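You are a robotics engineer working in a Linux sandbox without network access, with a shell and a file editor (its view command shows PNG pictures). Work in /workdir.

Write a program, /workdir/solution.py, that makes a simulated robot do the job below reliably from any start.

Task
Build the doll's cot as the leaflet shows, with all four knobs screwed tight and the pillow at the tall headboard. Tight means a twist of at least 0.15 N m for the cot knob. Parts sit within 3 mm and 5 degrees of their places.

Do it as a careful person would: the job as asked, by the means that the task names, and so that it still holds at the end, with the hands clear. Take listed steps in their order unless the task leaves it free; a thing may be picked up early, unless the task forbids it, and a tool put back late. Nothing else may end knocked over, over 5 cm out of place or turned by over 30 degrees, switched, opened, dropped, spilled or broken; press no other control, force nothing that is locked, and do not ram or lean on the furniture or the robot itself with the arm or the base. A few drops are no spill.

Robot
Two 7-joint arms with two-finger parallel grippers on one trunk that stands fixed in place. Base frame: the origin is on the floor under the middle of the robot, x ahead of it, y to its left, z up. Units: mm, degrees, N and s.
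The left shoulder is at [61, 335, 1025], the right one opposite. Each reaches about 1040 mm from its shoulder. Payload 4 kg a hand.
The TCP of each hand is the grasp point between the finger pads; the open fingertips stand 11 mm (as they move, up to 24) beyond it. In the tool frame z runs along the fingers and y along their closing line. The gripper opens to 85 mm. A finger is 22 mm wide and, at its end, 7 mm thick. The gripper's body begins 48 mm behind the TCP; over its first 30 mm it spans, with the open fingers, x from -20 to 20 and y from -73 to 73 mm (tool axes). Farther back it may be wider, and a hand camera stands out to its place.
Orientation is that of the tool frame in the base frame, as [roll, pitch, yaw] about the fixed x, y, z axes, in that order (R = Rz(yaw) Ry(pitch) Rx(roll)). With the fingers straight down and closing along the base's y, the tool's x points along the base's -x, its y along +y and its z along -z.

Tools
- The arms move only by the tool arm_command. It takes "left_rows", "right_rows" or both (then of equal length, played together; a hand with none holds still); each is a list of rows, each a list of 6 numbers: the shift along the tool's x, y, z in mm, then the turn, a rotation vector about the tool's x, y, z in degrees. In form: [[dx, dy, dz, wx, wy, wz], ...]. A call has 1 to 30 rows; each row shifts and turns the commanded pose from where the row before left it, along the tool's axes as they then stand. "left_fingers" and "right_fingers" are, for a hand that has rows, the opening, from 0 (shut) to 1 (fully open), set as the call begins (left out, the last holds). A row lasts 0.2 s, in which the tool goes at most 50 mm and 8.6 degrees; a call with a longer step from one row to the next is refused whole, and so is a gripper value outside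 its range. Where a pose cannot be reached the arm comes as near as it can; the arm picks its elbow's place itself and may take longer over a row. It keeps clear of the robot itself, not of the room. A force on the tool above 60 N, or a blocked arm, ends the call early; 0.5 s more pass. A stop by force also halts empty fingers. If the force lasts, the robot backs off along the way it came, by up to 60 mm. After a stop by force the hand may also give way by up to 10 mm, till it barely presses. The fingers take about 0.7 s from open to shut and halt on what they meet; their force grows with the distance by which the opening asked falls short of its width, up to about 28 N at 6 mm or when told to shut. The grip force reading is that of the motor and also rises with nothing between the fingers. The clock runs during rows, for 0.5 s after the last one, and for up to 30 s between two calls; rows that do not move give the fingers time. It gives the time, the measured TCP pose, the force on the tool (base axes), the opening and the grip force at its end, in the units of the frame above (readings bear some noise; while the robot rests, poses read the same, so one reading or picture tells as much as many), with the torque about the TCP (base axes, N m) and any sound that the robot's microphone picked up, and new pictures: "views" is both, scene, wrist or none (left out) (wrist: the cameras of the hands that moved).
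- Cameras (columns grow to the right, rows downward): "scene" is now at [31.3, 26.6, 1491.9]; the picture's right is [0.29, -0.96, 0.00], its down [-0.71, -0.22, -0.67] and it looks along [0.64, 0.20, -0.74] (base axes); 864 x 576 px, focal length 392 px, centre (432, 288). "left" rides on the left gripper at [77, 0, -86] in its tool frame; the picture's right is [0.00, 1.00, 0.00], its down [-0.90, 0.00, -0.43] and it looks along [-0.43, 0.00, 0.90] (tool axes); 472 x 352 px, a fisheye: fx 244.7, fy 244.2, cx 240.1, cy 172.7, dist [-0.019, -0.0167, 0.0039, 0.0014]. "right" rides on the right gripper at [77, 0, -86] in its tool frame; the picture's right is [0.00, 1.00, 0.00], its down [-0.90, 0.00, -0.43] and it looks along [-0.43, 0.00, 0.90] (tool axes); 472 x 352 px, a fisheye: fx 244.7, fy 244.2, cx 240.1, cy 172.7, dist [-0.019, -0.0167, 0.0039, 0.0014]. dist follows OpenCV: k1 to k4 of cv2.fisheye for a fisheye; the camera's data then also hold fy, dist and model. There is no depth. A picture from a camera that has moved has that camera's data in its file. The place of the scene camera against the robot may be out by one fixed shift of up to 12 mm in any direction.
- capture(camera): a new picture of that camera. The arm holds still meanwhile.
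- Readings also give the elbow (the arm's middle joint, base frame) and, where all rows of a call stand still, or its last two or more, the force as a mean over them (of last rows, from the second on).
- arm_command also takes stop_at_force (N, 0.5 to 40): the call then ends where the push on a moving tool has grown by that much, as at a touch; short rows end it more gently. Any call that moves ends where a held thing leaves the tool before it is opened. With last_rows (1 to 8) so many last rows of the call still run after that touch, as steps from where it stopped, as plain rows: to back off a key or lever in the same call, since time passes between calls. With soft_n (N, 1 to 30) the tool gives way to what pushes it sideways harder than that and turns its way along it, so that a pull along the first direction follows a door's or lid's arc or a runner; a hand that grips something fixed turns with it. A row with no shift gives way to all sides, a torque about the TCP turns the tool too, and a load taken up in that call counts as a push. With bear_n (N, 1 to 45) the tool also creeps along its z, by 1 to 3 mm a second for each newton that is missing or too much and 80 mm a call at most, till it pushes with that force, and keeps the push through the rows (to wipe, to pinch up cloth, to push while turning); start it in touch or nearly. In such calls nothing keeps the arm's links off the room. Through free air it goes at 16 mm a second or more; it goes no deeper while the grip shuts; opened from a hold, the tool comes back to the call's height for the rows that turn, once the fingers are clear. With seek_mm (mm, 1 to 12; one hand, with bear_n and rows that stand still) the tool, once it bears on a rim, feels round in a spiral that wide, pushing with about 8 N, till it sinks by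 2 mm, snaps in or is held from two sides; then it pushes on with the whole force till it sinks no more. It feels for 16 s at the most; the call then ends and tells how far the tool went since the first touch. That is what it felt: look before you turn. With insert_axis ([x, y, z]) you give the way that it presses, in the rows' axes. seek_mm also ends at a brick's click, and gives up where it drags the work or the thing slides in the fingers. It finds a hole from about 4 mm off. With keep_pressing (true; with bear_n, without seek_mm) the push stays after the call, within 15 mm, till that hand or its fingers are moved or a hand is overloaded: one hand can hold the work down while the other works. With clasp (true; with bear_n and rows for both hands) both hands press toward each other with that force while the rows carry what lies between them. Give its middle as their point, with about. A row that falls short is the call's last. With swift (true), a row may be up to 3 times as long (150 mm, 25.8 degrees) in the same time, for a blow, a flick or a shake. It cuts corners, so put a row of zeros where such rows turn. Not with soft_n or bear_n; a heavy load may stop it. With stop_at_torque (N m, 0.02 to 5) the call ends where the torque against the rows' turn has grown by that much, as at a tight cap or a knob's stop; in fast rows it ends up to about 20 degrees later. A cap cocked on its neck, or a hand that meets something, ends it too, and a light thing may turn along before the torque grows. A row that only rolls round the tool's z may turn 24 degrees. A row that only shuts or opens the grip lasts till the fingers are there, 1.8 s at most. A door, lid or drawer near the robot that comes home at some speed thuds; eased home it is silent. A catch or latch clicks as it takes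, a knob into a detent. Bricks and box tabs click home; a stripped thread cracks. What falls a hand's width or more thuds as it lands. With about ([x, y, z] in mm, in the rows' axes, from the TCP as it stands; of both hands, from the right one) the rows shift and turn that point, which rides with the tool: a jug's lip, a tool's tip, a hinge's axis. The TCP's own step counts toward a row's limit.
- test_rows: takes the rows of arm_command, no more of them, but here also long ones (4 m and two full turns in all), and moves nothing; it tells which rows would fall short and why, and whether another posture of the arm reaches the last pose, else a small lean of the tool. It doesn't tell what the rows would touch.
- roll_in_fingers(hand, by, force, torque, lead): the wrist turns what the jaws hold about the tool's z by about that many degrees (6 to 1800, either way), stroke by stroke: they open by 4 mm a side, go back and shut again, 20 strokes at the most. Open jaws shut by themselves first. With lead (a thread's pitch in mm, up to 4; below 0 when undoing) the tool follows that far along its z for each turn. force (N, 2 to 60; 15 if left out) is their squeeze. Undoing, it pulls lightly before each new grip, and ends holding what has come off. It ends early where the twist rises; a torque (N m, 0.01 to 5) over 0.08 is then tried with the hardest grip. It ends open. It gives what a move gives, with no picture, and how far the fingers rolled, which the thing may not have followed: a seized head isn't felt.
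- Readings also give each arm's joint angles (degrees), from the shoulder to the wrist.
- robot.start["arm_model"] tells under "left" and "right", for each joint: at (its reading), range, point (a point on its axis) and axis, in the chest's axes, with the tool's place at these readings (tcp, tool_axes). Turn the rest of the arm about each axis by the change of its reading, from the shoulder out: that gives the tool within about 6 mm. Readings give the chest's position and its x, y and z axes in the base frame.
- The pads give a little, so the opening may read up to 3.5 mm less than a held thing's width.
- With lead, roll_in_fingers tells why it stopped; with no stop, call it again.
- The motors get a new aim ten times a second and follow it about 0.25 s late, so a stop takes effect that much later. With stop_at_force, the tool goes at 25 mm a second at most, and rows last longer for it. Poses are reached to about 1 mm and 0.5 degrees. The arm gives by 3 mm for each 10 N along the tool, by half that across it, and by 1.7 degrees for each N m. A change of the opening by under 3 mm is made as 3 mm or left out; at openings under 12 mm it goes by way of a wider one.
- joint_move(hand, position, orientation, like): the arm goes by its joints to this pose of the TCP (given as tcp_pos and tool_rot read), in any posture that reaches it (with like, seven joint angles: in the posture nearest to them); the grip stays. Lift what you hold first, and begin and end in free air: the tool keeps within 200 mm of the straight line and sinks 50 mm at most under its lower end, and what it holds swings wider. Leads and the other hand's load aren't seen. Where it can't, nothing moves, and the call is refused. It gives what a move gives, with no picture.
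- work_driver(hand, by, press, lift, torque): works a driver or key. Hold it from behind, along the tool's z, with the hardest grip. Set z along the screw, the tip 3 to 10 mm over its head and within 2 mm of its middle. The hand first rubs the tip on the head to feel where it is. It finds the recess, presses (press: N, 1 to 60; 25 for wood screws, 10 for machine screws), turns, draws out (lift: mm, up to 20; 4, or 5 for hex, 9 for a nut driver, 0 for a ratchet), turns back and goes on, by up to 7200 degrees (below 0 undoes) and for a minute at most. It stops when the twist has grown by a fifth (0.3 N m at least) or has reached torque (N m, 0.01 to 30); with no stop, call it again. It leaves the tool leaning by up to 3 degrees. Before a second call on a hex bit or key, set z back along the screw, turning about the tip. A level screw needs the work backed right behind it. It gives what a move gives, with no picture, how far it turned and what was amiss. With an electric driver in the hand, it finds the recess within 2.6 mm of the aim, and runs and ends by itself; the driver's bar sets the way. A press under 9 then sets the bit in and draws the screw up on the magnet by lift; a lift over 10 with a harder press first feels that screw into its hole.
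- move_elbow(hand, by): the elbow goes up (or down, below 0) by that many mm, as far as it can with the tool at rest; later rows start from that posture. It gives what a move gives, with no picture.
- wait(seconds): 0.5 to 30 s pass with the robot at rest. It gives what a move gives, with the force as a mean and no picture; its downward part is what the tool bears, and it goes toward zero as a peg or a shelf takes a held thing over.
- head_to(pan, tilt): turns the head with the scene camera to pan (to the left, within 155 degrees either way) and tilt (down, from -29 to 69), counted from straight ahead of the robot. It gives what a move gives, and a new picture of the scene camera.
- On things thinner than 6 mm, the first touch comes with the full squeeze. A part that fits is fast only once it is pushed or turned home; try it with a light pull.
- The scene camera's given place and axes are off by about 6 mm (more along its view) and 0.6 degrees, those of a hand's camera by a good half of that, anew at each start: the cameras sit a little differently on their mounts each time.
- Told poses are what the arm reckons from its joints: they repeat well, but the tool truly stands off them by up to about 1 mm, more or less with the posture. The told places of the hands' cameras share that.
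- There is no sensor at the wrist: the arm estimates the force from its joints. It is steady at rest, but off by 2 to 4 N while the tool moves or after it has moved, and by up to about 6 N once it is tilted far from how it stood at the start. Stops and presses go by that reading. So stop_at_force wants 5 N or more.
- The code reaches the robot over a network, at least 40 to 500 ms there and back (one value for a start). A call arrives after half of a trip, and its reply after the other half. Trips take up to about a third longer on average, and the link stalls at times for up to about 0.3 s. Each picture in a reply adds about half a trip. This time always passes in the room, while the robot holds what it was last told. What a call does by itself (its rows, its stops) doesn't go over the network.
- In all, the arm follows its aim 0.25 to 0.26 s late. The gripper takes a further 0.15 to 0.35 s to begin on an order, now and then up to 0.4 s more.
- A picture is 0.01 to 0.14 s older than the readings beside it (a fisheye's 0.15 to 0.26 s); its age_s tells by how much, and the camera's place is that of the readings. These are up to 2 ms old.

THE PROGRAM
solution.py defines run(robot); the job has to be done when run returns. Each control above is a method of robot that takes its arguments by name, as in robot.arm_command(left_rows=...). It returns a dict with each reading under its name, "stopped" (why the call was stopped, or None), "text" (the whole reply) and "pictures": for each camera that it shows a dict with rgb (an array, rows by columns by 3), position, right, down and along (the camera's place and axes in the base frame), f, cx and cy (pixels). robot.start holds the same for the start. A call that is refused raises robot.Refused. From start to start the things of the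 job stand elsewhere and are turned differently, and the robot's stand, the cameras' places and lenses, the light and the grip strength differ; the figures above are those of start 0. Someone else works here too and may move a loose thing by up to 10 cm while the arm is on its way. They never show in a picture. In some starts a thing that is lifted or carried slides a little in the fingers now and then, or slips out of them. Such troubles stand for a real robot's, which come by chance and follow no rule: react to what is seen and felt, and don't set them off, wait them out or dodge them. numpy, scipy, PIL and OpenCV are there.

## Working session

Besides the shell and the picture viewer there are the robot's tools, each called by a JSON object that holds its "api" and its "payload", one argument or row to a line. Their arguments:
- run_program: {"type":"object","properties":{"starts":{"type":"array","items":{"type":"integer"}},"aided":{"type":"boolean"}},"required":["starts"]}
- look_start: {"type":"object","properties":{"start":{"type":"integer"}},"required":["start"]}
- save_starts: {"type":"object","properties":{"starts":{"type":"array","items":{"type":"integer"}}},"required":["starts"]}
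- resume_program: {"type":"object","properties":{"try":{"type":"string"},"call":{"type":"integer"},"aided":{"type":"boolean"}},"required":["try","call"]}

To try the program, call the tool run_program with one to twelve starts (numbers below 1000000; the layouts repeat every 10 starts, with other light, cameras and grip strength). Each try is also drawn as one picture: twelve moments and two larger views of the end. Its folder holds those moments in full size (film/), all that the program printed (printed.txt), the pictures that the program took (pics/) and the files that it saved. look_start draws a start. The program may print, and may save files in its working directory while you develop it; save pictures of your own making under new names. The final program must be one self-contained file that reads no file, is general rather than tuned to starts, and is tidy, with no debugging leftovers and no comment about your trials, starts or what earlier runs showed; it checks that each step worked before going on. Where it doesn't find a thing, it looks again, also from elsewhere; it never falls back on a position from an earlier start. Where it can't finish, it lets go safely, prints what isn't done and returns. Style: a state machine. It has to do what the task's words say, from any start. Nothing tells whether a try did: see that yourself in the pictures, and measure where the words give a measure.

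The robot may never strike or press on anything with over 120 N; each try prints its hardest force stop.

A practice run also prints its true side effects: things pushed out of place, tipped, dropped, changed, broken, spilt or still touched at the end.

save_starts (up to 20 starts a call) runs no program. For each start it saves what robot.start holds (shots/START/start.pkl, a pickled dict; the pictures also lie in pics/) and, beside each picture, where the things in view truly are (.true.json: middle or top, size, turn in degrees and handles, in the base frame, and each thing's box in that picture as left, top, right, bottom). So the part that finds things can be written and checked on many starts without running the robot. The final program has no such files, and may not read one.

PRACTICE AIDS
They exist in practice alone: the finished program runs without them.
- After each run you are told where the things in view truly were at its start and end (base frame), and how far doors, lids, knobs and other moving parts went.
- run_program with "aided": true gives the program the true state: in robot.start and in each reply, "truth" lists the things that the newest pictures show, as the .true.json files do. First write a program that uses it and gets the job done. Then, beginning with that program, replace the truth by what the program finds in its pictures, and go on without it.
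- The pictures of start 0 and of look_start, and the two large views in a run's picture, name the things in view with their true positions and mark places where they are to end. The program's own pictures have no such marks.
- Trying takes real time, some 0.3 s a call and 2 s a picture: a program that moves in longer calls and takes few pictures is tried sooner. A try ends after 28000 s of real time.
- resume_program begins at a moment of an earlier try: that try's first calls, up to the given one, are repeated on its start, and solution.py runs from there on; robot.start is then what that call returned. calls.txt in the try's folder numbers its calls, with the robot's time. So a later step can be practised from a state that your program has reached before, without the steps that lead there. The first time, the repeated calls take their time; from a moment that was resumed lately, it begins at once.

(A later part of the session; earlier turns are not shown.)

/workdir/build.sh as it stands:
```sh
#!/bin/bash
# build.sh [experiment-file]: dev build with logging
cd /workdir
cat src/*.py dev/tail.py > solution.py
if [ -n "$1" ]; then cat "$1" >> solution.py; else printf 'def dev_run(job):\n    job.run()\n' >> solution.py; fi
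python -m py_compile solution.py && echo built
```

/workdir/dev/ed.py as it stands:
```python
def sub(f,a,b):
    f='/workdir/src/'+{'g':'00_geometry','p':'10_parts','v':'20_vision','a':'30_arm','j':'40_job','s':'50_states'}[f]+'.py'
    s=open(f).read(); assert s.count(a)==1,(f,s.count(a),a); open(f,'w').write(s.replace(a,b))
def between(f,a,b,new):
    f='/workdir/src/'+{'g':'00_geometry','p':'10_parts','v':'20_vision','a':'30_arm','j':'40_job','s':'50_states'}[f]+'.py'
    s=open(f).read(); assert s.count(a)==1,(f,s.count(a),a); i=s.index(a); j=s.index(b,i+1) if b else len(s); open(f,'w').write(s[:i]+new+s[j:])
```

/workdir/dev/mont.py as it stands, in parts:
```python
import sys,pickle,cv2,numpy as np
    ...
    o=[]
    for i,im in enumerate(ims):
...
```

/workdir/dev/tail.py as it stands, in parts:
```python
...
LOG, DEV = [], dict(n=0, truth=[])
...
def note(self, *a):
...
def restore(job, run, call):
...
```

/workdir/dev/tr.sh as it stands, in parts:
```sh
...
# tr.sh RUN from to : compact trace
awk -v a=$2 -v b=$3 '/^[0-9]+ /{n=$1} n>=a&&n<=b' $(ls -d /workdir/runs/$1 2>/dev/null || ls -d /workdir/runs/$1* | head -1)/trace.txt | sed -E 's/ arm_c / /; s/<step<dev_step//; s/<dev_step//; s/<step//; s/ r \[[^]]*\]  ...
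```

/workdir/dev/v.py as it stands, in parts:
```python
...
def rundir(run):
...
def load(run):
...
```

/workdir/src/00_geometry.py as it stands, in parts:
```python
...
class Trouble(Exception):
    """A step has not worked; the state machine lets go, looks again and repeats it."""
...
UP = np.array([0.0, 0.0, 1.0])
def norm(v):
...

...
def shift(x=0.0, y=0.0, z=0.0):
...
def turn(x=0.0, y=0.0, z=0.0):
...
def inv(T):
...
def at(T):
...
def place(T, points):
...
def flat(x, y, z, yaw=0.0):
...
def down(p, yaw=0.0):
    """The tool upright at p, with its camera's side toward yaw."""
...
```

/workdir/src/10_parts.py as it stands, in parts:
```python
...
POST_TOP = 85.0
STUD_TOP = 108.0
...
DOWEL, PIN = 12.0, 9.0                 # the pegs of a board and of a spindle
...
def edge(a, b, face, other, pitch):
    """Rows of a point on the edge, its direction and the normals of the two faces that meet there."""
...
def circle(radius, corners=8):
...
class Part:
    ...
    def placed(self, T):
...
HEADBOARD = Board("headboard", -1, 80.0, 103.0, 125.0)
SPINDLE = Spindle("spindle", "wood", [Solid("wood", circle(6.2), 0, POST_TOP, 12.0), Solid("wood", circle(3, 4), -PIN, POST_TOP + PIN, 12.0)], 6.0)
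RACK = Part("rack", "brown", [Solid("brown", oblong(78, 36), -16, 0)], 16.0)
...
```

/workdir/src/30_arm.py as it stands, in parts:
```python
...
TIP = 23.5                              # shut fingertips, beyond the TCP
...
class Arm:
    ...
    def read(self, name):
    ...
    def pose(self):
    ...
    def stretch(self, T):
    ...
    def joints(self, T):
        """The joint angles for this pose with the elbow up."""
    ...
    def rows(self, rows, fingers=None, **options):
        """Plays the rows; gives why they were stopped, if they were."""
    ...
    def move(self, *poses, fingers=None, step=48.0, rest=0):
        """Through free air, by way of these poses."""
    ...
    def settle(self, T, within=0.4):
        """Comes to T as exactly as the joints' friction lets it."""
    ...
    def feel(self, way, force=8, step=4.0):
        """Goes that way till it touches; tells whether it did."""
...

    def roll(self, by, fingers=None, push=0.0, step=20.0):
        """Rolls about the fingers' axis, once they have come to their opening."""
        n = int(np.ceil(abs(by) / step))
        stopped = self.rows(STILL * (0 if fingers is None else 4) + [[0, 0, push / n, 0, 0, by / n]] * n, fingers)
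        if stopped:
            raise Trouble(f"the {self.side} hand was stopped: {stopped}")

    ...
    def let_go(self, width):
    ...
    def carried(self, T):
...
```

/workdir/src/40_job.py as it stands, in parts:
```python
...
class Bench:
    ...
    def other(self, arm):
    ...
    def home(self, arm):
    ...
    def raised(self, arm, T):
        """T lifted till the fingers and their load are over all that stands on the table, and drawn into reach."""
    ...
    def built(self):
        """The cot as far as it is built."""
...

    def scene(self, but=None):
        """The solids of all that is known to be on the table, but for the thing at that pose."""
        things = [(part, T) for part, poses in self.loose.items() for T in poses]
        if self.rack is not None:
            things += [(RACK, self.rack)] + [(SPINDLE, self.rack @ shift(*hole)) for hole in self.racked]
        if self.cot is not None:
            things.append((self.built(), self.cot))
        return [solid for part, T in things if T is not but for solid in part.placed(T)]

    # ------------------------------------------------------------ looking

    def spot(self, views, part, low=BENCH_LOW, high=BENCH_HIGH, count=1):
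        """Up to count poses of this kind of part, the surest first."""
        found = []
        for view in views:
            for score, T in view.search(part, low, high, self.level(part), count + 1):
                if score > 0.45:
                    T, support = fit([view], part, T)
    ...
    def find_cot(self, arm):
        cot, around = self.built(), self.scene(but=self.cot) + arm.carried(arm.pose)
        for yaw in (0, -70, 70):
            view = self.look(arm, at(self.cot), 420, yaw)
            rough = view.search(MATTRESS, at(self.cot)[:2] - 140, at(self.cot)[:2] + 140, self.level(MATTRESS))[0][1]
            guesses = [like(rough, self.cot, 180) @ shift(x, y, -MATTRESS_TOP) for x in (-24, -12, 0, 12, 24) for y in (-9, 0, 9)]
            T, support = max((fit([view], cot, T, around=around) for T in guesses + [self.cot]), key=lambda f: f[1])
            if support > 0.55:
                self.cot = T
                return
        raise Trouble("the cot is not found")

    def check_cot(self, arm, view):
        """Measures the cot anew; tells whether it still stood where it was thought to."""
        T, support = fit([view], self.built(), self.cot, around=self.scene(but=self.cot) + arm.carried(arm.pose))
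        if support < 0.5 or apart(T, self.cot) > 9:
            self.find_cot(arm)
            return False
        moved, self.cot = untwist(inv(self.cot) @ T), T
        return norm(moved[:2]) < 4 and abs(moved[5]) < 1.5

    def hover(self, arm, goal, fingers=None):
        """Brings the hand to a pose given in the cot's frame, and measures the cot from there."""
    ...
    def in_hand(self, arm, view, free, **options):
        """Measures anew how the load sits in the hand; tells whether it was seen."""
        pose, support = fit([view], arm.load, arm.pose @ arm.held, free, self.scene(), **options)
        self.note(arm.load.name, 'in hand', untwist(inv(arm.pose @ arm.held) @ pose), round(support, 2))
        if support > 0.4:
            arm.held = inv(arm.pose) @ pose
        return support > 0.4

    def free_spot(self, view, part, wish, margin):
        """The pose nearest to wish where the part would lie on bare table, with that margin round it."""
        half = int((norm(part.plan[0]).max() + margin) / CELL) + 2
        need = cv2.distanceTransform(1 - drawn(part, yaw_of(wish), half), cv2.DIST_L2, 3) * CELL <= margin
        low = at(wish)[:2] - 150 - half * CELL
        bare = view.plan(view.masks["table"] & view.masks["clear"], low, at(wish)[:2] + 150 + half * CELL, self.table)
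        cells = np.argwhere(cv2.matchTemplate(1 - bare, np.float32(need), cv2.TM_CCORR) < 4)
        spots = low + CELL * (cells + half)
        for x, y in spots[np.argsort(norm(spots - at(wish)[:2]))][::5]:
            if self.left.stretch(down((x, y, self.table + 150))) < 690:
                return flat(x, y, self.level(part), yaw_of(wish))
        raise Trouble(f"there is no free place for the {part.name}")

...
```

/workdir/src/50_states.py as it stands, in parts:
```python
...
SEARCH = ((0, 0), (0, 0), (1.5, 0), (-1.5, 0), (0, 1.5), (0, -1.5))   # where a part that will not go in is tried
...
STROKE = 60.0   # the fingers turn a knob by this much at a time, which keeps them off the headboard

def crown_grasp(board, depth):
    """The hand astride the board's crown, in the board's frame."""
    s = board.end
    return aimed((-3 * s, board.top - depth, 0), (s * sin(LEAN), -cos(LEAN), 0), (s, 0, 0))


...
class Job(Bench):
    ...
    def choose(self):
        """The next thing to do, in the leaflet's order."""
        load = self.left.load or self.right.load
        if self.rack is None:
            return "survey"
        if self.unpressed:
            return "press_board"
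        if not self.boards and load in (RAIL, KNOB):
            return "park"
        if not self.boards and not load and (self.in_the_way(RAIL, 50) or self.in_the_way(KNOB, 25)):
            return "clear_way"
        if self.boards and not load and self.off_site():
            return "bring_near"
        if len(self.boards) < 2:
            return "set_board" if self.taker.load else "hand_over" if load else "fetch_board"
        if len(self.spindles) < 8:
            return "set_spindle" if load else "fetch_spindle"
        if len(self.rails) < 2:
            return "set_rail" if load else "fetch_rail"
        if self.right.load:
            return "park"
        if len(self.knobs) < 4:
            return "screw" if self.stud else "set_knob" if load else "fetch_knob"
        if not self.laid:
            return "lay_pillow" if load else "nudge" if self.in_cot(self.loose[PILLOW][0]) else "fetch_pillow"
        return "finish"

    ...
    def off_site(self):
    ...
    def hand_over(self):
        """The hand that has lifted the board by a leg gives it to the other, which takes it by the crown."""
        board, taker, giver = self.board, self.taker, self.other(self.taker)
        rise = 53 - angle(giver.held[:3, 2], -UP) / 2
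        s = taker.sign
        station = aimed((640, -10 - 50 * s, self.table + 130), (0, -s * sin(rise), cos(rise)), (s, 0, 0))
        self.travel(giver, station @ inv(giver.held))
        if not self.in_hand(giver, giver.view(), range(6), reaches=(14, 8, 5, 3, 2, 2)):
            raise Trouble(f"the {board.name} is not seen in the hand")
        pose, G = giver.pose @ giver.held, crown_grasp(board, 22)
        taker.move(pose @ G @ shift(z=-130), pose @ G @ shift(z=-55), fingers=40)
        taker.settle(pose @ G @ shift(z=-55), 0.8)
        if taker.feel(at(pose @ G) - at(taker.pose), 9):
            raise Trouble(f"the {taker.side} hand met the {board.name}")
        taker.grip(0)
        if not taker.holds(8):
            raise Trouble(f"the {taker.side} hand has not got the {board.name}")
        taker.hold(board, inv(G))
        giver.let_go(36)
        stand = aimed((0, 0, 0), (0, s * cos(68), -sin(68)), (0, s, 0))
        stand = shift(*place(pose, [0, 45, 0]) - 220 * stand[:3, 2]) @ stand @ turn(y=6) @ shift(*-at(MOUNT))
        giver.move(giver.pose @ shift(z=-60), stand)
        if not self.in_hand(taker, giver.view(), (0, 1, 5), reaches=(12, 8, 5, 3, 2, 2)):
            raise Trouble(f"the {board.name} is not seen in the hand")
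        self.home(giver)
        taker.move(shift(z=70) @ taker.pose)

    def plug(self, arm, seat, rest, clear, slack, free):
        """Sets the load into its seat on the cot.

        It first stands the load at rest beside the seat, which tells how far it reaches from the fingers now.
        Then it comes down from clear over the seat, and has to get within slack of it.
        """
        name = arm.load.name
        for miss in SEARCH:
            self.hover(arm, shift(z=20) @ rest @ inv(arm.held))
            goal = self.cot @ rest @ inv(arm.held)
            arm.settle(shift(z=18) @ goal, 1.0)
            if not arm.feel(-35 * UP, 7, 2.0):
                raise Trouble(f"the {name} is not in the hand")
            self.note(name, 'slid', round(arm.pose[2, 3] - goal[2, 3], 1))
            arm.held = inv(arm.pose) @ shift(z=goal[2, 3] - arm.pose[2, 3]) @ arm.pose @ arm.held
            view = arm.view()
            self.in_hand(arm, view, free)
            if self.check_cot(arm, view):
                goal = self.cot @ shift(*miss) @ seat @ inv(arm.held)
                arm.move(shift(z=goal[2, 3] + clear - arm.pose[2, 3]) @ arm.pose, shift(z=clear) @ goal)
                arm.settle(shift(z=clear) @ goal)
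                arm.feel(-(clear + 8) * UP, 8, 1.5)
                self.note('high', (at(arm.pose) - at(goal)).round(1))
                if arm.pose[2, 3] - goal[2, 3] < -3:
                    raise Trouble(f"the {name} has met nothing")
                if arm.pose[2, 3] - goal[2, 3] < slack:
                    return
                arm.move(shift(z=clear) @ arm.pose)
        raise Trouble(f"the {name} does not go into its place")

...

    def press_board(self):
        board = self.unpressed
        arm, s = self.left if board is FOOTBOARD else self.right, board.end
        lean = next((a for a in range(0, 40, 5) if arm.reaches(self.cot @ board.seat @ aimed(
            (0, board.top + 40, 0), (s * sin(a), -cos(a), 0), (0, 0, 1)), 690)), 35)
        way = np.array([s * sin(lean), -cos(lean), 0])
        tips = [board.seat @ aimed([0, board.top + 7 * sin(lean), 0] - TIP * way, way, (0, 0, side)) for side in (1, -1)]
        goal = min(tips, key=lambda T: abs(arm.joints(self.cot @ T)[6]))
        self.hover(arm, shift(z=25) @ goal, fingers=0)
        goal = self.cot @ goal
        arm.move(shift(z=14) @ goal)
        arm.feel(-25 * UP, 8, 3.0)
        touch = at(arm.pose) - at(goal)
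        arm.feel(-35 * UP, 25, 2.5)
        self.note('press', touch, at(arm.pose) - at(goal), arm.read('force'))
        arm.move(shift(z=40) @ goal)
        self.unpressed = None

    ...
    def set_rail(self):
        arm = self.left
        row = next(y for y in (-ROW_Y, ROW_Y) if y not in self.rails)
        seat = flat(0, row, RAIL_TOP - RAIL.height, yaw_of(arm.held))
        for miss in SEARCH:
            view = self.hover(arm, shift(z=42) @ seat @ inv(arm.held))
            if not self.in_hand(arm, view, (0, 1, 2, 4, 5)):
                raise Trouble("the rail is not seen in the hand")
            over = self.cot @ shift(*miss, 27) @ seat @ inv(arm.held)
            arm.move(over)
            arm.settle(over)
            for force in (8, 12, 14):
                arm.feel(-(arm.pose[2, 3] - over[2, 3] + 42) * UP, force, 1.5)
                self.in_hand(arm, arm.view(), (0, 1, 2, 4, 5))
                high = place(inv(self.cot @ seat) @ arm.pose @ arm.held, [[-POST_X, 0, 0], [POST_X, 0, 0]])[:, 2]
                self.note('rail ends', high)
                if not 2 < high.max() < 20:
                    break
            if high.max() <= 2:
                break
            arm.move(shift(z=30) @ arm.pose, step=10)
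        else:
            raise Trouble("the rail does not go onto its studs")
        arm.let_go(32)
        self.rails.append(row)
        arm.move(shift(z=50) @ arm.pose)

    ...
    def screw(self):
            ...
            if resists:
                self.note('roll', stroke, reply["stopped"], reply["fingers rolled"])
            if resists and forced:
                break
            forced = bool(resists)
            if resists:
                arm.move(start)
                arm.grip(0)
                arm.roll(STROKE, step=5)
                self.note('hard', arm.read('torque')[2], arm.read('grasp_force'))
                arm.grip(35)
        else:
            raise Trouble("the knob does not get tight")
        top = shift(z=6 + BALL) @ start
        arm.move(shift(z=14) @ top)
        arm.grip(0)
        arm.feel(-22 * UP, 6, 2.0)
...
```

```bash
cd /workdir && for s in 22 26; do echo == $s; grep -E "## (roll|hard|knob high|== screw|== set_knob|TROUBLE|== bring)|fit cot" runs/024_start$s/trace.txt | awk '/set_knob/{c=1} c' | cut -c1-120 | head -60; done
```

```text
== 22
  ## == set_knob
     fit cot s=0.83 at [618.26 264.6  772.39] yaw 90.96 d [-0.1  -0.46  0.    0.    0.    0.15]
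     fit cot s=0.79 at [618.38 264.45 772.39] yaw 90.99 d [-0.15 -0.12  0.    0.    0.    0.03]
  ## == screw
     fit cot s=0.85 at [618.18 264.1  772.39] yaw 91.02 d [-0.34  0.2   0.    0.    0.    0.03]
  ## roll 7 the twist at the wrist rose to the torque asked for 37.0
  ## hard 0.21 31.0
  ## roll 8 the twist at the wrist rose to the torque asked for 2.0
  ## knob high -0.8
  ## == set_knob
     fit cot s=0.75 at [618.34 264.36 772.39] yaw 91.03 d [ 0.25 -0.17  0.    0.    0.    0.01]
     fit cot s=0.79 at [618.65 264.52 772.39] yaw 90.95 d [ 0.16 -0.31  0.    0.    0.   -0.08]
  ## == screw
     fit cot s=0.77 at [617.14 265.08 772.39] yaw 91.02 d [0.59 1.51 0.   0.   0.   0.07]
  ## roll 7 the twist at the wrist rose to the torque asked for 31.0
  ## hard 0.08 30.5
  ## roll 8 the twist at the wrist rose to the torque asked for 2.0
  ## knob high -0.9
  ## == set_knob
     fit cot s=0.85 at [618.81 264.62 772.39] yaw 91.30 d [-0.49 -1.67  0.    0.    0.    0.28]
     fit cot s=0.75 at [618.73 264.74 772.39] yaw 91.32 d [0.12 0.08 0.   0.   0.   0.02]
  ## == screw
     fit cot s=0.89 at [618.38 265.09 772.39] yaw 91.06 d [ 0.37  0.34  0.    0.    0.   -0.26]
  ## roll 7 the twist at the wrist rose to the torque asked for 37.0
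  ## hard 0.22 30.8
  ## roll 8 the twist at the wrist rose to the torque asked for 1.0
  ## knob high -0.7
  ## == set_knob
     fit cot s=0.61 at [618.02 264.98 772.39] yaw 91.02 d [-0.11  0.36  0.    0.    0.   -0.05]
     fit cot s=0.50 at [618.06 265.04 772.39] yaw 90.99 d [ 0.06 -0.05  0.    0.    0.   -0.02]
  ## == screw
     fit cot s=0.74 at [617.35 264.89 772.39] yaw 90.58 d [-0.14  0.71  0.    0.    0.   -0.41]
  ## roll 7 the twist at the wrist rose to the torque asked for 37.0
  ## hard 0.13 30.8
  ## roll 8 the twist at the wrist rose to the torque asked for 1.0
  ## knob high -0.7
     fit cot s=0.06 at [620.33 275.22 772.39] yaw 89.63 d [10.3  -3.09  0.    0.    0.   -0.95]
     fit cot s=0.38 at [654.92 261.86 772.39] yaw 71.57 d [ 6.44  7.95  0.    0.    0.   -0.43]
     fit cot s=0.38 at [654.92 261.84 772.39] yaw 71.57 d [ 6.42 -1.05  0.    0.    0.   -0.43]
     fit cot s=0.38 at [654.93 261.88 772.39] yaw 71.57 d [  6.46 -10.05   0.     0.     0.    -0.43]
     fit cot s=0.75 at [660.66 279.46 772.39] yaw 71.40 d [12.95  7.93  0.    0.    0.   -0.6 ]
     fit cot s=0.38 at [654.93 261.88 772.39] yaw 71.57 d [-5.54 -1.05  0.    0.    0.   -0.43]
     fit cot s=0.75 at [660.66 279.46 772.39] yaw 71.40 d [ 12.95 -10.07   0.     0.     0.    -0.6 ]
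     fit cot s=0.75 at [660.66 279.46 772.39] yaw 71.40 d [ 0.95  7.93  0.    0.    0.   -0.6 ]
     fit cot s=0.75 at [660.66 279.46 772.39] yaw 71.40 d [ 0.95 -1.07  0.    0.    0.   -0.6 ]
     fit cot s=0.75 at [660.66 279.46 772.39] yaw 71.40 d [  0.95 -10.07   0.     0.     0.    -0.6 ]
     fit cot s=0.75 at [660.66 279.46 772.39] yaw 71.40 d [-11.05   7.93   0.     0.     0.    -0.6 ]
     fit cot s=0.75 at [660.66 279.46 772.39] yaw 71.40 d [-11.05  -1.07   0.     0.     0.    -0.6 ]
     fit cot s=0.75 at [660.66 279.46 772.39] yaw 71.40 d [-11.05 -10.07   0.     0.     0.    -0.6 ]
     fit cot s=0.47 at [666.15 295.7  772.39] yaw 71.71 d [-5.91  7.73  0.    0.    0.   -0.29]
     fit cot s=0.47 at [666.15 295.7  772.39] yaw 71.71 d [-5.91 -1.27  0.    0.    0.   -0.29]
     fit cot s=0.47 at [666.15 295.7  772.39] yaw 71.71 d [ -5.91 -10.27   0.     0.     0.    -0.29]
     fit cot s=0.03 at [622.48 278.55 772.39] yaw 84.63 d [13.61 -5.26  0.    0.    0.   -5.96]
     fit cot s=0.85 at [660.84 279.25 772.39] yaw 71.49 d [-0.14 -0.23  0.    0.    0.    0.09]
  ## == bring_near
     fit cot s=0.92 at [660.8  279.78 772.39] yaw 71.47 d [ 0.49  0.2   0.    0.    0.   -0.02]
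  ## TROUBLE bring_near the hand met the footboard
     fit cot s=0.44 at [654.49 259.8  772.39] yaw 71.46 d [ 3.05  8.83  0.    0.    0.   -0.54]
     fit cot s=0.43 at [654.49 259.8  772.39] yaw 71.46 d [ 3.05 -0.17  0.    0.    0.   -0.54]
     fit cot s=0.43 at [654.47 259.76 772.39] yaw 71.46 d [ 3.01 -9.17  0.    0.    0.   -0.54]
== 26
  ## == set_knob
     fit cot s=0.82 at [620.95 265.83 772.93] yaw 91.23 d [ 0.06 -1.    0.    0.    0.   -0.08]
     fit cot s=0.90 at [621.24 265.81 772.93] yaw 91.18 d [-0.03 -0.29  0.    0.    0.   -0.04]
  ## == screw
     fit cot s=0.89 at [620.63 266.09 772.93] yaw 91.25 d [0.29 0.61 0.   0.   0.   0.07]
  ## roll 7 the twist at the wrist rose to the torque asked for 32.0
  ## hard 0.43 39.1
  ## roll 8 the twist at the wrist rose to the torque asked for 1.0
  ## knob high -1.4
  ## == set_knob
     fit cot s=0.81 at [621.26 266.28 772.93] yaw 91.41 d [ 0.18 -0.64  0.    0.    0.    0.16]
     fit cot s=0.80 at [621.45 266.   772.93] yaw 91.37 d [-0.28 -0.18  0.    0.    0.   -0.05]
  ## == screw
     fit cot s=0.86 at [620.39 266.44 772.93] yaw 91.72 d [0.46 1.05 0.   0.   0.   0.36]
  ## roll 7 the twist at the wrist rose to the torque asked for 37.0
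  ## hard 0.52 39.8
  ## roll 8 the twist at the wrist rose to the torque asked for 1.0
  ## knob high -1.4
  ## == set_knob
     fit cot s=0.86 at [624.24 265.93 772.93] yaw 93.08 d [-0.62 -3.83  0.    0.    0.    1.36]
     fit cot s=0.82 at [624.3  265.92 772.93] yaw 93.06 d [-0.01 -0.06  0.    0.    0.   -0.02]
  ## == screw
     fit cot s=0.86 at [623.76 266.28 772.93] yaw 92.98 d [ 0.38  0.52  0.    0.    0.   -0.08]
  ## roll 7 the twist at the wrist rose to the torque asked for 32.0
  ## hard 0.59 39.7
  ## roll 8 the twist at the wrist rose to the torque asked for 1.0
  ## knob high -1.2
  ## == set_knob
     fit cot s=0.61 at [620.21 265.32 772.93] yaw 92.08 d [-0.78  3.59  0.    0.    0.   -0.9 ]
     fit cot s=0.67 at [622.57 266.15 772.93] yaw 93.11 d [ 0.74 -2.38  0.    0.    0.    1.03]
  ## == screw
     fit cot s=0.70 at [621.6  265.87 772.93] yaw 92.40 d [-0.22  0.98  0.    0.    0.   -0.71]
  ## roll 7 the twist at the wrist rose to the torque asked for 37.0
  ## hard 0.48 39.4
  ## roll 8 the twist at the wrist rose to the torque asked for 1.0
  ## knob high -1.2
     fit cot s=0.85 at [644.61 274.   772.93] yaw 82.40 d [  7.16 -23.34   0.     0.     0.   -10.  ]
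     fit cot s=0.34 at [642.4  255.36 772.93] yaw 82.30 d [ 5.47  8.25  0.    0.    0.   -1.7 ]
     fit cot s=0.34 at [642.4  255.31 772.93] yaw 82.30 d [ 5.42 -0.75  0.    0.    0.   -1.7 ]
     fit cot s=0.34 at [642.41 255.39 772.93] yaw 82.31 d [ 5.5  -9.75  0.    0.    0.   -1.69]
     fit cot s=0.76 at [644.98 274.67 772.93] yaw 82.12 d [12.94  7.71  0.    0.    0.   -1.88]
     fit cot s=0.76 at [644.98 274.67 772.93] yaw 82.12 d [12.94 -1.29  0.    0.    0.   -1.88]
     fit cot s=0.76 at [644.98 274.66 772.93] yaw 82.12 d [ 12.94 -10.29   0.     0.     0.    -1.88]
     fit cot s=0.76 at [644.98 274.66 772.93] yaw 82.12 d [ 0.94  7.71  0.    0.    0.   -1.88]
     fit cot s=0.76 at [644.98 274.67 772.93] yaw 82.12 d [ 0.94 -1.29  0.    0.    0.   -1.88]
     fit cot s=0.76 at [644.98 274.66 772.93] yaw 82.12 d [  0.94 -10.29   0.     0.     0.    -1.88]
     fit cot s=0.76 at [644.98 274.67 772.93] yaw 82.12 d [-11.06   7.71   0.     0.     0.    -1.88]
     fit cot s=0.76 at [644.98 274.66 772.93] yaw 82.12 d [-11.06  -1.29   0.     0.     0.    -1.88]
     fit cot s=0.76 at [644.98 274.67 772.93] yaw 82.12 d [-11.06 -10.29   0.     0.     0.    -1.88]
     fit cot s=0.45 at [647.3  291.94 772.93] yaw 82.32 d [-5.64  7.2   0.    0.    0.   -1.68]
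     fit cot s=0.45 at [647.31 291.95 772.93] yaw 82.32 d [-5.63 -1.8   0.    0.    0.   -1.68]
     fit cot s=0.45 at [647.31 291.94 772.93] yaw 82.32 d [ -5.64 -10.8    0.     0.     0.    -1.68]
     fit cot s=0.15 at [626.05 276.44 772.93] yaw 93.64 d [10.37 -4.89  0.    0.    0.    1.24]
     fit cot s=0.79 at [644.69 274.18 772.93] yaw 82.31 d [-0.52  0.22  0.    0.    0.    0.19]
     fit cot s=0.76 at [644.98 273.99 772.93] yaw 82.35 d [-0.15 -0.31  0.    0.    0.    0.04]
     fit cot s=0.83 at [645.28 274.22 772.93] yaw 82.36 d [ 0.27 -0.27  0.    0.    0.    0.01]
     fit cot s=0.80 at [644.87 274.11 772.93] yaw 82.38 d [-0.16  0.39  0.    0.    0.    0.02]
     fit cot s=0.77 at [645.07 274.09 772.93] yaw 82.36 d [ 0.01 -0.21  0.    0.    0.   -0.02]
```

```bash
cd /workdir && for s in 22 26; do echo == $s; grep -B5 -A4 -E "## hard" runs/024_start$s/trace.txt | sed -E 's/ arm_c / /; s/<step<dev_step//; s/<dev_step//; s/<step//; s/(left|right)_//g; s/\{[^}]*\}//g; s/ j \[[^]]*\]//' | cut -c1-170 | grep -v '##'; done; grep "bring_near" runs/024_start2[026]/trace.txt | grep -E " arm_c bring" | cut -c1-220
```

```text
== 22
653 1159.8 l roll_ screw  p [550.9, 385.2, 905.1] r [179.9, 0.0, 23.2] F [0.2, -2.2, 0.0] M [0.18, -0.06, -0.06] op 35.6 0.1 the twist at the wrist rose to the torque ask
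654 1160.6 l move<screw  p [550.0, 384.7, 906.2] r [179.9, 0.0, 30.8] F [-0.9, -2.5, 0.7] M [0.17, -0.18, 0.03] op 35.6 0.1  
655 1161.8 l grip<screw  p [550.0, 384.7, 906.4] r [179.9, 0.0, 31.3] F [-1.3, -3.2, 1.6] M [0.28, -0.2, 0.01] op 24.8 30.9  
656 1164.8 l roll<screw  p [549.8, 385.6, 906.0] r [-179.9, -0.2, -28.5] F [0.0, 1.7, -0.3] M [0.02, -0.07, 0.21] op 24.8 31.0  
657 1166.1 l grip<screw  p [550.0, 385.0, 906.1] r [-179.9, -0.1, -29.0] F [0.0, -0.7, 0.1] M [-0.05, 0.04, 0.06] op 35.2 0.1  
658 1168.3 l move<screw  p [550.5, 384.9, 906.7] r [-179.9, 0.1, 31.0] F [0.0, -2.1, -1.4] M [0.19, -0.06, 0.02] op 35.2 0.0  
659 1180.7 l roll_ screw  p [549.8, 384.9, 905.5] r [-179.7, 0.1, 17.0] F [0.5, -1.8, 1.5] M [0.13, 0.01, 0.03] op 36.4 0.1 the twist at the wrist rose to the torque aske
--
774 1467.2 l roll_ screw  p [681.7, 387.9, 906.4] r [-180.0, 0.0, 17.3] F [1.2, -0.9, 0.3] M [0.02, 0.15, 0.05] op 36.9 0.0 the twist at the wrist rose to the torque aske
775 1468.2 l move<screw  p [681.0, 387.3, 905.5] r [179.9, 0.0, 31.2] F [-0.3, -2.5, -1.6] M [0.23, -0.05, 0.1] op 36.9 0.1  
776 1469.4 l grip<screw  p [680.9, 387.8, 905.4] r [-180.0, 0.0, 31.1] F [-0.9, -1.8, -1.4] M [0.11, -0.21, 0.03] op 24.4 31.3  
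777 1472.4 l roll<screw  p [681.1, 387.7, 905.3] r [-179.7, 0.0, -28.6] F [-1.1, -2.8, 0.5] M [0.3, -0.2, 0.08] op 24.4 30.5  
778 1473.6 l grip<screw  p [681.2, 387.7, 905.4] r [-179.7, 0.0, -29.1] F [-0.9, -2.0, 0.3] M [0.16, -0.24, -0.01] op 34.8 0.0  
779 1475.9 l move<screw  p [680.8, 387.9, 906.1] r [179.6, 0.1, 31.2] F [0.3, -0.3, -0.1] M [-0.04, 0.04, 0.02] op 34.8 0.1  
780 1487.5 l roll_ screw  p [681.3, 387.5, 906.1] r [179.6, 0.1, 25.1] F [0.4, -1.0, -0.7] M [-0.04, 0.02, -0.03] op 35.6 0.1 the twist at the wrist rose to the torque as
--
894 1767.3 l roll_ screw  p [554.8, 141.8, 904.9] r [179.8, 0.0, 2.6] F [-0.2, -1.4, 0.3] M [0.12, -0.11, 0.01] op 35.6 0.2 the twist at the wrist rose to the torque aske
895 1768.7 l move<screw  p [554.7, 141.6, 905.7] r [-180.0, 0.0, 30.9] F [-1.2, -2.4, 1.1] M [0.2, -0.28, 0.0] op 35.6 0.2  
896 1770.1 l grip<screw  p [554.7, 141.6, 905.9] r [-180.0, 0.0, 30.9] F [-1.4, -2.2, 1.5] M [0.23, -0.29, 0.03] op 24.0 30.4  
897 1773.2 l roll<screw  p [554.7, 141.7, 905.2] r [-180.0, 0.0, -28.5] F [1.2, -3.6, -0.1] M [0.31, 0.11, 0.22] op 24.8 30.8  
898 1774.4 l grip<screw  p [554.6, 141.8, 905.7] r [180.0, 0.0, -29.1] F [0.0, -2.0, 0.8] M [0.19, -0.07, 0.02] op 34.8 0.0  
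899 1776.7 l move<screw  p [554.4, 141.7, 905.7] r [179.9, 0.1, 31.0] F [-0.1, -1.8, 1.2] M [0.11, -0.08, -0.04] op 35.2 0.1  
900 1788.5 l roll_ screw  p [554.5, 141.8, 905.6] r [179.8, 0.2, 27.6] F [0.1, -1.0, 0.5] M [0.06, -0.09, -0.04] op 36.0 0.0 the twist at the wrist rose to the torque ask
--
1037 2111.3 l roll_ screw  p [685.2, 144.0, 905.9] r [180.0, -0.1, 23.0] F [-0.8, -2.2, 1.3] M [0.24, -0.17, -0.12] op 35.6 0.0 the twist at the wrist rose to the torque 
1038 2112.1 l move<screw  p [684.5, 143.1, 906.1] r [180.0, -0.2, 30.4] F [0.7, -3.7, -0.4] M [0.44, 0.05, -0.12] op 35.6 0.0  
1039 2113.5 l grip<screw  p [684.5, 143.1, 905.3] r [-179.9, -0.1, 30.6] F [-0.5, -2.7, 0.3] M [0.26, -0.18, -0.05] op 24.8 30.7  
1040 2116.5 l roll<screw  p [684.4, 143.1, 905.1] r [180.0, 0.0, -29.2] F [-0.8, -1.4, -1.5] M [-0.1, -0.04, 0.13] op 24.4 30.8  
1041 2117.7 l grip<screw  p [684.7, 143.5, 905.7] r [-179.9, -0.1, -29.7] F [-1.3, -1.0, -1.9] M [0.06, -0.2, -0.2] op 34.8 0.1  
1042 2119.9 l move<screw  p [685.1, 144.0, 905.4] r [179.8, 0.0, 30.8] F [0.2, 0.6, -0.5] M [-0.19, -0.04, -0.12] op 34.8 0.6  
1043 2132.0 l roll_ screw  p [685.8, 143.7, 905.9] r [179.8, -0.1, 29.2] F [1.3, -1.1, -0.2] M [0.06, 0.02, -0.14] op 35.6 0.0 the twist at the wrist rose to the torque a
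== 26
618 1243.8 l roll_ screw  p [551.9, 386.8, 906.3] r [-179.9, 0.2, 13.9] F [1.0, -0.3, -1.1] M [-0.04, -0.08, -0.03] op 35.7 0.2 the twist at the wrist rose to the torque 
619 1245.2 l move<screw  p [552.3, 386.1, 906.3] r [-180.0, 0.2, 31.3] F [0.6, -0.4, -1.1] M [0.06, 0.0, 0.02] op 35.7 0.0  
620 1246.9 l grip<screw  p [552.2, 386.5, 906.4] r [180.0, 0.2, 31.2] F [0.9, -0.5, -0.8] M [0.06, 0.03, 0.02] op 24.7 39.9  
621 1250.2 l roll<screw  p [552.0, 387.0, 906.1] r [-179.9, 0.1, -28.0] F [-0.2, -0.6, 0.1] M [0.1, -0.13, 0.43] op 24.3 39.1  
622 1251.6 l grip<screw  p [552.0, 387.0, 906.2] r [-179.9, 0.1, -28.6] F [-0.2, -0.2, 0.1] M [0.09, -0.19, 0.03] op 35.7 0.1  
623 1254.0 l move<screw  p [551.5, 386.6, 906.4] r [179.7, 0.1, 31.3] F [0.1, -0.7, -0.4] M [0.13, -0.18, 0.03] op 35.7 0.0  
624 1265.9 l roll_ screw  p [551.6, 386.8, 906.6] r [179.7, 0.2, 29.9] F [0.5, 0.0, 0.1] M [0.05, -0.05, 0.04] op 35.7 0.1 the twist at the wrist rose to the torque asked
--
740 1574.6 l roll_ screw  p [682.8, 389.1, 906.5] r [-179.5, -0.1, 26.8] F [1.5, 0.9, -0.1] M [0.01, 0.14, 0.08] op 35.7 0.0 the twist at the wrist rose to the torque ask
741 1575.7 l move<screw  p [682.6, 389.6, 906.5] r [180.0, 0.0, 31.9] F [0.7, 0.4, -0.7] M [-0.11, 0.08, 0.02] op 35.7 0.1  
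742 1577.3 l grip<screw  p [682.8, 389.5, 907.0] r [180.0, 0.0, 31.8] F [1.0, 0.6, -0.6] M [-0.19, 0.09, -0.02] op 24.7 39.7  
743 1580.5 l roll<screw  p [683.0, 389.9, 906.8] r [180.0, 0.0, -27.4] F [1.0, -1.3, -0.9] M [0.12, 0.07, 0.52] op 24.3 39.8  
744 1581.9 l grip<screw  p [683.1, 389.8, 906.9] r [-180.0, 0.0, -28.1] F [1.1, -0.8, -0.9] M [0.09, 0.07, 0.15] op 35.0 0.0  
745 1584.3 l move<screw  p [681.8, 390.5, 905.7] r [-179.9, 0.0, 32.0] F [1.3, -0.6, -0.2] M [0.2, 0.07, 0.04] op 35.0 0.0  
746 1596.6 l roll_ screw  p [683.7, 390.2, 906.5] r [180.0, -0.2, 30.5] F [0.8, -0.2, -0.4] M [-0.07, 0.01, 0.07] op 35.7 0.0 the twist at the wrist rose to the torque as
--
863 1906.8 l roll_ screw  p [563.4, 140.5, 905.9] r [-180.0, 0.2, 18.7] F [2.2, -0.5, -1.0] M [0.15, 0.17, 0.08] op 35.7 0.1 the twist at the wrist rose to the torque ask
864 1908.1 l move<screw  p [564.5, 141.3, 907.1] r [180.0, 0.2, 32.7] F [1.4, -1.0, -0.9] M [0.14, -0.03, -0.1] op 35.7 0.0  
865 1909.5 l grip<screw  p [564.6, 141.4, 906.9] r [180.0, 0.2, 32.6] F [1.4, -1.0, -0.7] M [0.17, -0.04, -0.1] op 24.7 40.1  
866 1912.8 l roll<screw  p [563.8, 140.6, 906.4] r [-179.9, 0.2, -26.3] F [0.5, -3.0, -0.8] M [0.38, 0.0, 0.59] op 24.3 39.7  
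867 1914.2 l grip<screw  p [564.0, 141.0, 906.5] r [-179.9, 0.2, -27.0] F [1.0, -1.6, -0.6] M [0.3, -0.02, 0.07] op 35.7 0.0  
868 1916.7 l move<screw  p [564.3, 140.6, 906.8] r [179.8, -0.2, 32.8] F [-0.2, -0.7, -0.2] M [0.14, -0.31, -0.03] op 35.7 0.1  
869 1928.0 l roll_ screw  p [564.1, 141.1, 906.9] r [179.9, -0.2, 31.7] F [-0.2, 0.5, -0.5] M [0.05, -0.2, -0.01] op 35.7 0.1 the twist at the wrist rose to the torque as
--
988 2243.9 l roll_ screw  p [694.3, 147.5, 906.7] r [179.9, -0.1, 24.6] F [0.7, 0.0, -0.4] M [0.08, -0.08, -0.12] op 35.7 0.0 the twist at the wrist rose to the torque as
989 2244.9 l move<screw  p [691.8, 147.1, 906.4] r [179.8, -0.1, 32.2] F [1.3, 0.2, -0.9] M [0.07, -0.06, 0.06] op 35.7 0.1  
990 2246.3 l grip<screw  p [691.9, 146.1, 906.7] r [179.8, -0.1, 32.1] F [1.2, -0.1, -0.9] M [0.1, -0.12, 0.1] op 24.7 39.4  
991 2249.6 l roll<screw  p [692.4, 145.4, 906.2] r [179.9, 0.3, -27.1] F [-1.5, -3.4, 0.1] M [0.14, -0.04, 0.48] op 23.9 39.4  
992 2251.2 l grip<screw  p [692.6, 146.7, 906.4] r [-180.0, 0.0, -27.9] F [1.3, -1.6, -0.4] M [0.24, -0.13, 0.06] op 35.7 0.0  
993 2253.7 l move<screw  p [691.9, 146.8, 907.0] r [-179.9, 0.1, 32.7] F [1.3, -1.0, -0.1] M [0.18, 0.0, 0.02] op 35.7 0.0  
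994 2265.3 l roll_ screw  p [693.1, 144.3, 906.3] r [179.9, 0.1, 31.0] F [1.4, 0.6, -1.5] M [-0.06, 0.01, 0.07] op 35.7 0.1 the twist at the wrist rose to the torque aske
runs/024_start20/trace.txt:101 248.8 l arm_c bring_near<step<dev_step  p [611.6, 388.2, 825.3] r [-179.7, -18.1, -0.1] F [3.7, -2.2, 1.9] M [0.46, 0.1, 0.11] op 7.9 37.9 j [-2, 37, 8, 102, -18, 23, 23]  
runs/024_start22/trace.txt:151 303.9 l arm_c bring_near<step<dev_step  p [611.8, 386.6, 826.0] r [-180.0, -18.2, 0.3] F [1.8, -0.2, 0.9] M [-0.01, -0.04, 0.36] op 8.0 30.8 j [-3, 37, 7, 103, -16, 23, 21]  
runs/024_start26/trace.txt:140 305.7 l arm_c bring_near<step<dev_step  p [625.0, 356.5, 826.6] r [-179.9, -17.7, 41.7] F [0.2, 0.8, -0.5] M [-0.09, -0.13, 0.37] op 8.0 39.6 j [19, 42, 23, 95, -6, 33, -40]  
runs/024_start26/trace.txt:141 312.3 l arm_c bring_near<step<dev_step  p [613.9, 387.7, 826.7] r [-179.9, -18.0, 0.7] F [3.9, -1.4, 0.1] M [0.37, 0.26, 0.45] op 8.4 39.6 j [-9, 38, -3, 102, 0, 23, 6]  
```

```bash
cd /workdir/dev && cat > t29.py <<'E'
from v import *
import re
for run in sys.argv[1:]:
    L=load(run); ns=sorted(L); out=[]
    txt=open(rundir(run)+'/trace.txt').read()
    print(run, re.findall(r'## hard (.*)',txt), re.findall(r'## roll (\d+) .* ([\d.]+)\n',txt))
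    def knobs(n):
        t=L[n][5]; b=[x for x in t if 'base' in x['name']]
        if not b: return {}
        C=flat(*b[0]['centre'][:2],772,b[0]['yaw']%180); o={}
        for k in t:
            if 'knob' in k['name'] and k['centre'][2]>860:
                p=place(inv(C),k['centre']); o[(int(np.sign(p[0])),int(np.sign(p[1])))]=(k['centre'][2],k['yaw'],b[0]['yaw'])
        return o
    hist={}
    for n in ns:
        if L[n][5]:
            for key,val in knobs(n).items():
                h=hist.setdefault(key,[])
                if not h or abs(h[-1][2]-val[1])>1 or h[-1][1]!=val[0]: h.append((n,)+val)
    for key,h in hist.items():
        first=[e for e in h if 'plug' in L[e[0]][1]][:2]
        print('  ',key,h[:6])
E
python t29.py 024_start22 024_start26 024_start1 020_start2 021_start2
```

```text
024_start22 ['0.21 31.0', '0.08 30.5', '0.22 30.8', '0.13 30.8'] [('7', '37.0'), ('8', '2.0'), ('7', '31.0'), ('8', '2.0'), ('7', '37.0'), ('8', '1.0'), ('7', '37.0'), ('8', '1.0')]
   (1, 1) [(550, 907.0, 24.0, -89.0), (554, 886.0, 24.0, -89.0), (632, 887.0, 110.0, -89.0), (666, 886.0, -27.0, -89.0), (1052, 886.0, -46.0, -109.0)]
   (-1, 1) [(793, 906.0, -130.0, -89.0), (796, 886.0, -130.0, -89.0), (874, 887.0, -43.0, -89.0), (909, 886.0, 179.0, -89.0), (1052, 886.0, 159.0, -109.0)]
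024_start26 ['0.43 39.1', '0.52 39.8', '0.59 39.7', '0.48 39.4'] [('7', '32.0'), ('8', '1.0'), ('7', '37.0'), ('8', '1.0'), ('7', '32.0'), ('8', '1.0'), ('7', '37.0'), ('8', '1.0')]
   (1, 1) [(520, 905.0, 20.0, -89.0), (523, 886.0, 20.0, -89.0), (599, 887.0, 109.0, -89.0), (631, 886.0, -45.0, -89.0), (876, 886.0, -43.0, -87.0), (1001, 886.0, -54.0, -98.0)]
   (-1, -1) [(887, 906.0, 23.0, -87.0), (890, 886.0, 22.0, -87.0), (968, 887.0, 108.0, -87.0), (1001, 886.0, -44.0, -98.0)]
024_start1 ['-0.07 22.5', '0.05 22.9', '0.01 22.2', '0.34 22.4'] [('7', '48.0'), ('8', '2.0'), ('7', '37.0'), ('8', '2.0'), ('7', '32.0'), ('8', '2.0'), ('7', '32.0'), ('8', '1.0')]
   (1, 1) [(414, 905.0, -15.0, -88.0), (417, 886.0, -15.0, -88.0), (495, 887.0, 76.0, -88.0), (532, 886.0, -52.0, -88.0)]
   (1, -1) [(539, 905.0, -97.0, -88.0), (543, 886.0, -96.0, -88.0), (621, 887.0, -14.0, -88.0), (656, 886.0, -137.0, -88.0)]
020_start2 ['0.33 39.0', '0.31 38.7', '-0.01 38.8'] [('35', '31.0'), ('36', '1.0'), ('35', '47.0'), ('36', '1.0'), ('35', '46.0'), ('36', '2.0')]
   (1, 1) [(422, 905.0, 24.0, -89.0), (425, 886.0, 24.0, -89.0), (434, 891.0, -6.0, -89.0), (528, 886.0, -44.0, -90.0)]
   (0, 1) [(675, 1053.0, -131.0, -90.0)]
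   (-1, 1) [(677, 906.0, -130.0, -90.0), (680, 886.0, -131.0, -90.0), (692, 891.0, -160.0, -90.0), (784, 886.0, 158.0, -89.0)]
021_start2 ['-0.07 31.6', '-0.15 31.6', '0.06 31.3'] [('0', '0.0'), ('1', '0.0'), ('0', '0.0'), ('1', '0.0'), ('0', '0.0'), ('1', '0.0')]
```

```bash
cd /workdir
cd dev && python - <<'E'
from ed import *
between('j','    def scene(self','    # ------------------------------------------------------------ looking','''    def scene(self, but=None):
        """The solids of all that is known to be on the table or in a hand, but for the thing at that pose or in that hand."""
        things = [(part, T) for part, poses in self.loose.items() for T in poses]
        things += [(arm.load, arm.pose @ arm.held) for arm in (self.left, self.right) if arm.load and arm is not but]
        if self.rack is not None:
            things += [(RACK, self.rack)] + [(SPINDLE, self.rack @ shift(*hole)) for hole in self.racked]
        if self.cot is not None:
            things.append((self.built(), self.cot))
        return [solid for part, T in things if T is not but for solid in part.placed(T)]

''')
sub('j','self.scene(but=self.cot) + arm.carried(arm.pose)\n','self.scene(but=self.cot)\n')
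sub('j','around=self.scene(but=self.cot) + arm.carried(arm.pose))','around=self.scene(but=self.cot))')
sub('j','free, self.scene(), **options)','free, self.scene(but=arm), **options)')
sub('j','self.left.stretch(down((x, y, self.table + 150))) < 690','self.left.stretch(down((x, y, self.table + 30))) < 690')
sub('a','''    def roll(self, by''','''    def shake(self, push, by=1.8):
        """Bears down by push while it shakes the load to all sides, which frees it where it has caught on an edge."""
        star = np.r_[[[0, 0]], circle(by)[[0, 4, 1, 5, 2, 6, 3, 7]], [[0, 0]]]
        ways = np.r_[[-push * UP], np.c_[np.diff(star, axis=0), np.zeros(len(star) - 1)]] @ self.pose[:3, :3]
        self.rows(np.c_[ways, 0 * ways].repeat(2, axis=0) / 2)

    def roll(self, by''')
sub('s','''        if not self.in_hand(giver, giver.view(), range(6), reaches=(14, 8, 5, 3, 2, 2)):''','''        if not self.in_hand(giver, giver.view(), (1, 2, 3), reaches=(14, 8, 5, 3, 2, 2), cue="light"):''')
between('s','    def plug(self','    def press_board','''    def plug(self, arm, seat, rest, clear, slack, free, watcher=None):
        """Sets the load into its seat on the cot.

        It first stands the load at rest beside the seat, which tells how far it reaches from the fingers now, and
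        looks at it there. Then it comes down from clear over the seat, and has to get within slack of it.
        """
        name = arm.load.name
        for miss in SEARCH:
            self.hover(arm, shift(z=20) @ rest @ inv(arm.held))
            goal = self.cot @ rest @ inv(arm.held)
            arm.settle(shift(z=18) @ goal, 1.0)
            if not arm.feel(-35 * UP, 7, 2.0):
                raise Trouble(f"the {name} is not in the hand")
            self.note(name, 'slid', round(arm.pose[2, 3] - goal[2, 3], 1))
            arm.held = inv(arm.pose) @ shift(z=goal[2, 3] - arm.pose[2, 3]) @ arm.pose @ arm.held
            view = self.hover(watcher, WATCH, fingers=0) if watcher else arm.view()
            self.in_hand(arm, view, free)
            if watcher:
                watcher.move(self.raised(watcher, self.cot @ shift(60) @ WATCH))
            elif not self.check_cot(arm, view):
                continue
            goal = self.cot @ shift(*miss) @ seat @ inv(arm.held)
            arm.move(shift(z=goal[2, 3] + clear - arm.pose[2, 3]) @ arm.pose, shift(z=clear) @ goal)
            arm.settle(shift(z=clear) @ goal)
            for shaken in range(3):
                if shaken:
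                    arm.shake(3.0)
                arm.feel((goal[2, 3] - 8 - arm.pose[2, 3]) * UP, 8, 1.5)
                self.note('high', (at(arm.pose) - at(goal)).round(1))
                if arm.pose[2, 3] - goal[2, 3] < -3:
                    raise Trouble(f"the {name} has met nothing")
                if arm.pose[2, 3] - goal[2, 3] < slack:
                    return
            arm.move(shift(z=clear) @ arm.pose, step=10)
        raise Trouble(f"the {name} does not go into its place")

    def set_board(self):
        board, arm = self.board, self.taker
        watcher = self.left if board is HEADBOARD else None
        self.plug(arm, board.seat, shift(0, -8, DOWEL) @ board.seat, DOWEL + 3, 5, (0, 2, 4) if watcher else (0,), watcher)
        arm.let_go(30)
        self.boards.append(board)
        self.unpressed = board
        arm.move(arm.pose @ shift(z=-60))

''')
sub('s','''        goal = min(tips, key=lambda T: abs(arm.joints(self.cot @ T)[6]))
''','''        goal = min(tips, key=lambda T: abs(arm.joints(self.cot @ T)[6]))
        self.home(self.other(arm))
''')
sub('s','''

def crown_grasp''','''WATCH = shift(10, -10, 60 + TIP) @ turn(y=12) @ down((0, 0, 0), -90)   # from where the left hand sees the headboard's feet


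def crown_grasp''')
between('s','''        for miss in SEARCH:
            view = self.hover(arm, shift(z=42)''','        arm.let_go(32)','''        self.plug(arm, seat, shift(7, 0, STUD_TOP - POST_TOP) @ seat, STUD_TOP - POST_TOP + 3, 1.5, (0, 1, 5))
''')
sub('s','arm.roll(STROKE, step=5)','arm.roll(0.7 * STROKE, step=5)')
sub('s','if self.boards and not load and self.off_site():','if self.boards and not self.rails and not load and self.off_site():')
E
cd ..; sed -n 1,12p src/50_states.py; for s in 20 22 26 27 29; do echo $s $(awk '/^[0-9]+ /{n=$1} /## == (set_board|set_rail|fetch_rail)/{printf "%s:%s ", $3, n}' runs/024_start$s/trace.txt); done
```

```text
# ---------------------------------------------------------------- the job

LEAN = 18.0   # the hand that sets a board leans by this in the board's plane, for reach
SEARCH = ((0, 0), (0, 0), (1.5, 0), (-1.5, 0), (0, 1.5), (0, -1.5))   # where a part that will not go in is tried
HEEL = 58.0   # from the hand's middle to that of the pillow that it pushes
STROKE = 60.0   # the fingers turn a knob by this much at a time, which keeps them off the headboard
WATCH = shift(10, -10, 60 + TIP) @ turn(y=12) @ down((0, 0, 0), -90)   # from where the left hand sees the headboard's feet


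def crown_grasp(board, depth):
20 set_board:74 set_board:156 set_board:233 set_board:310
22 set_board:125 set_board:180 fetch_rail:394 set_rail:407 fetch_rail:419 set_rail:425 set_rail:496
26 set_board:116 set_board:180 fetch_rail:416 set_rail:428 fetch_rail:440 set_rail:451
27 set_board:90 set_board:149 set_board:224 set_board:304 set_board:382
29 set_board:86 set_board:143 set_board:219 set_board:301 set_board:381
```

```bash
cd /workdir && cat >> dev/tail.py <<'E'
def resume(job, *runs):
    t = job.link.readings['t']
    for run in runs:
        for line in open(f'/workdir/runs/{run}/trace.txt'):
            w = line.split()
            if w and w[0].isdigit() and abs(float(w[1]) - t) < 0.06:
                p = eval(line[line.index(' p [') + 3:line.index(' r [')])
                if norm(np.subtract(p, job.link.readings[('left' if w[2] != 'r' else 'right') + '_tcp_pos'])) < 0.3:
                    restore(job, run, int(w[0])); job.troubles.clear(); print(run, w[0], job.state); return
    raise SystemExit('no such moment')
def until(job, test):
    step = job.step
    def stepper():
        if test(): job.state = 'end'
        else: step()
    job.step = stepper
    job.run()
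E
cat > dev/e4.py <<'E'
def dev_run(job):
    DEV['loud']=1
    resume(job,*[f'024_start{s}' for s in (20,22,26,27,29)])
    until(job,lambda: job.state=='fetch_spindle')
E
./build.sh dev/e4.py
```

```text
built
```

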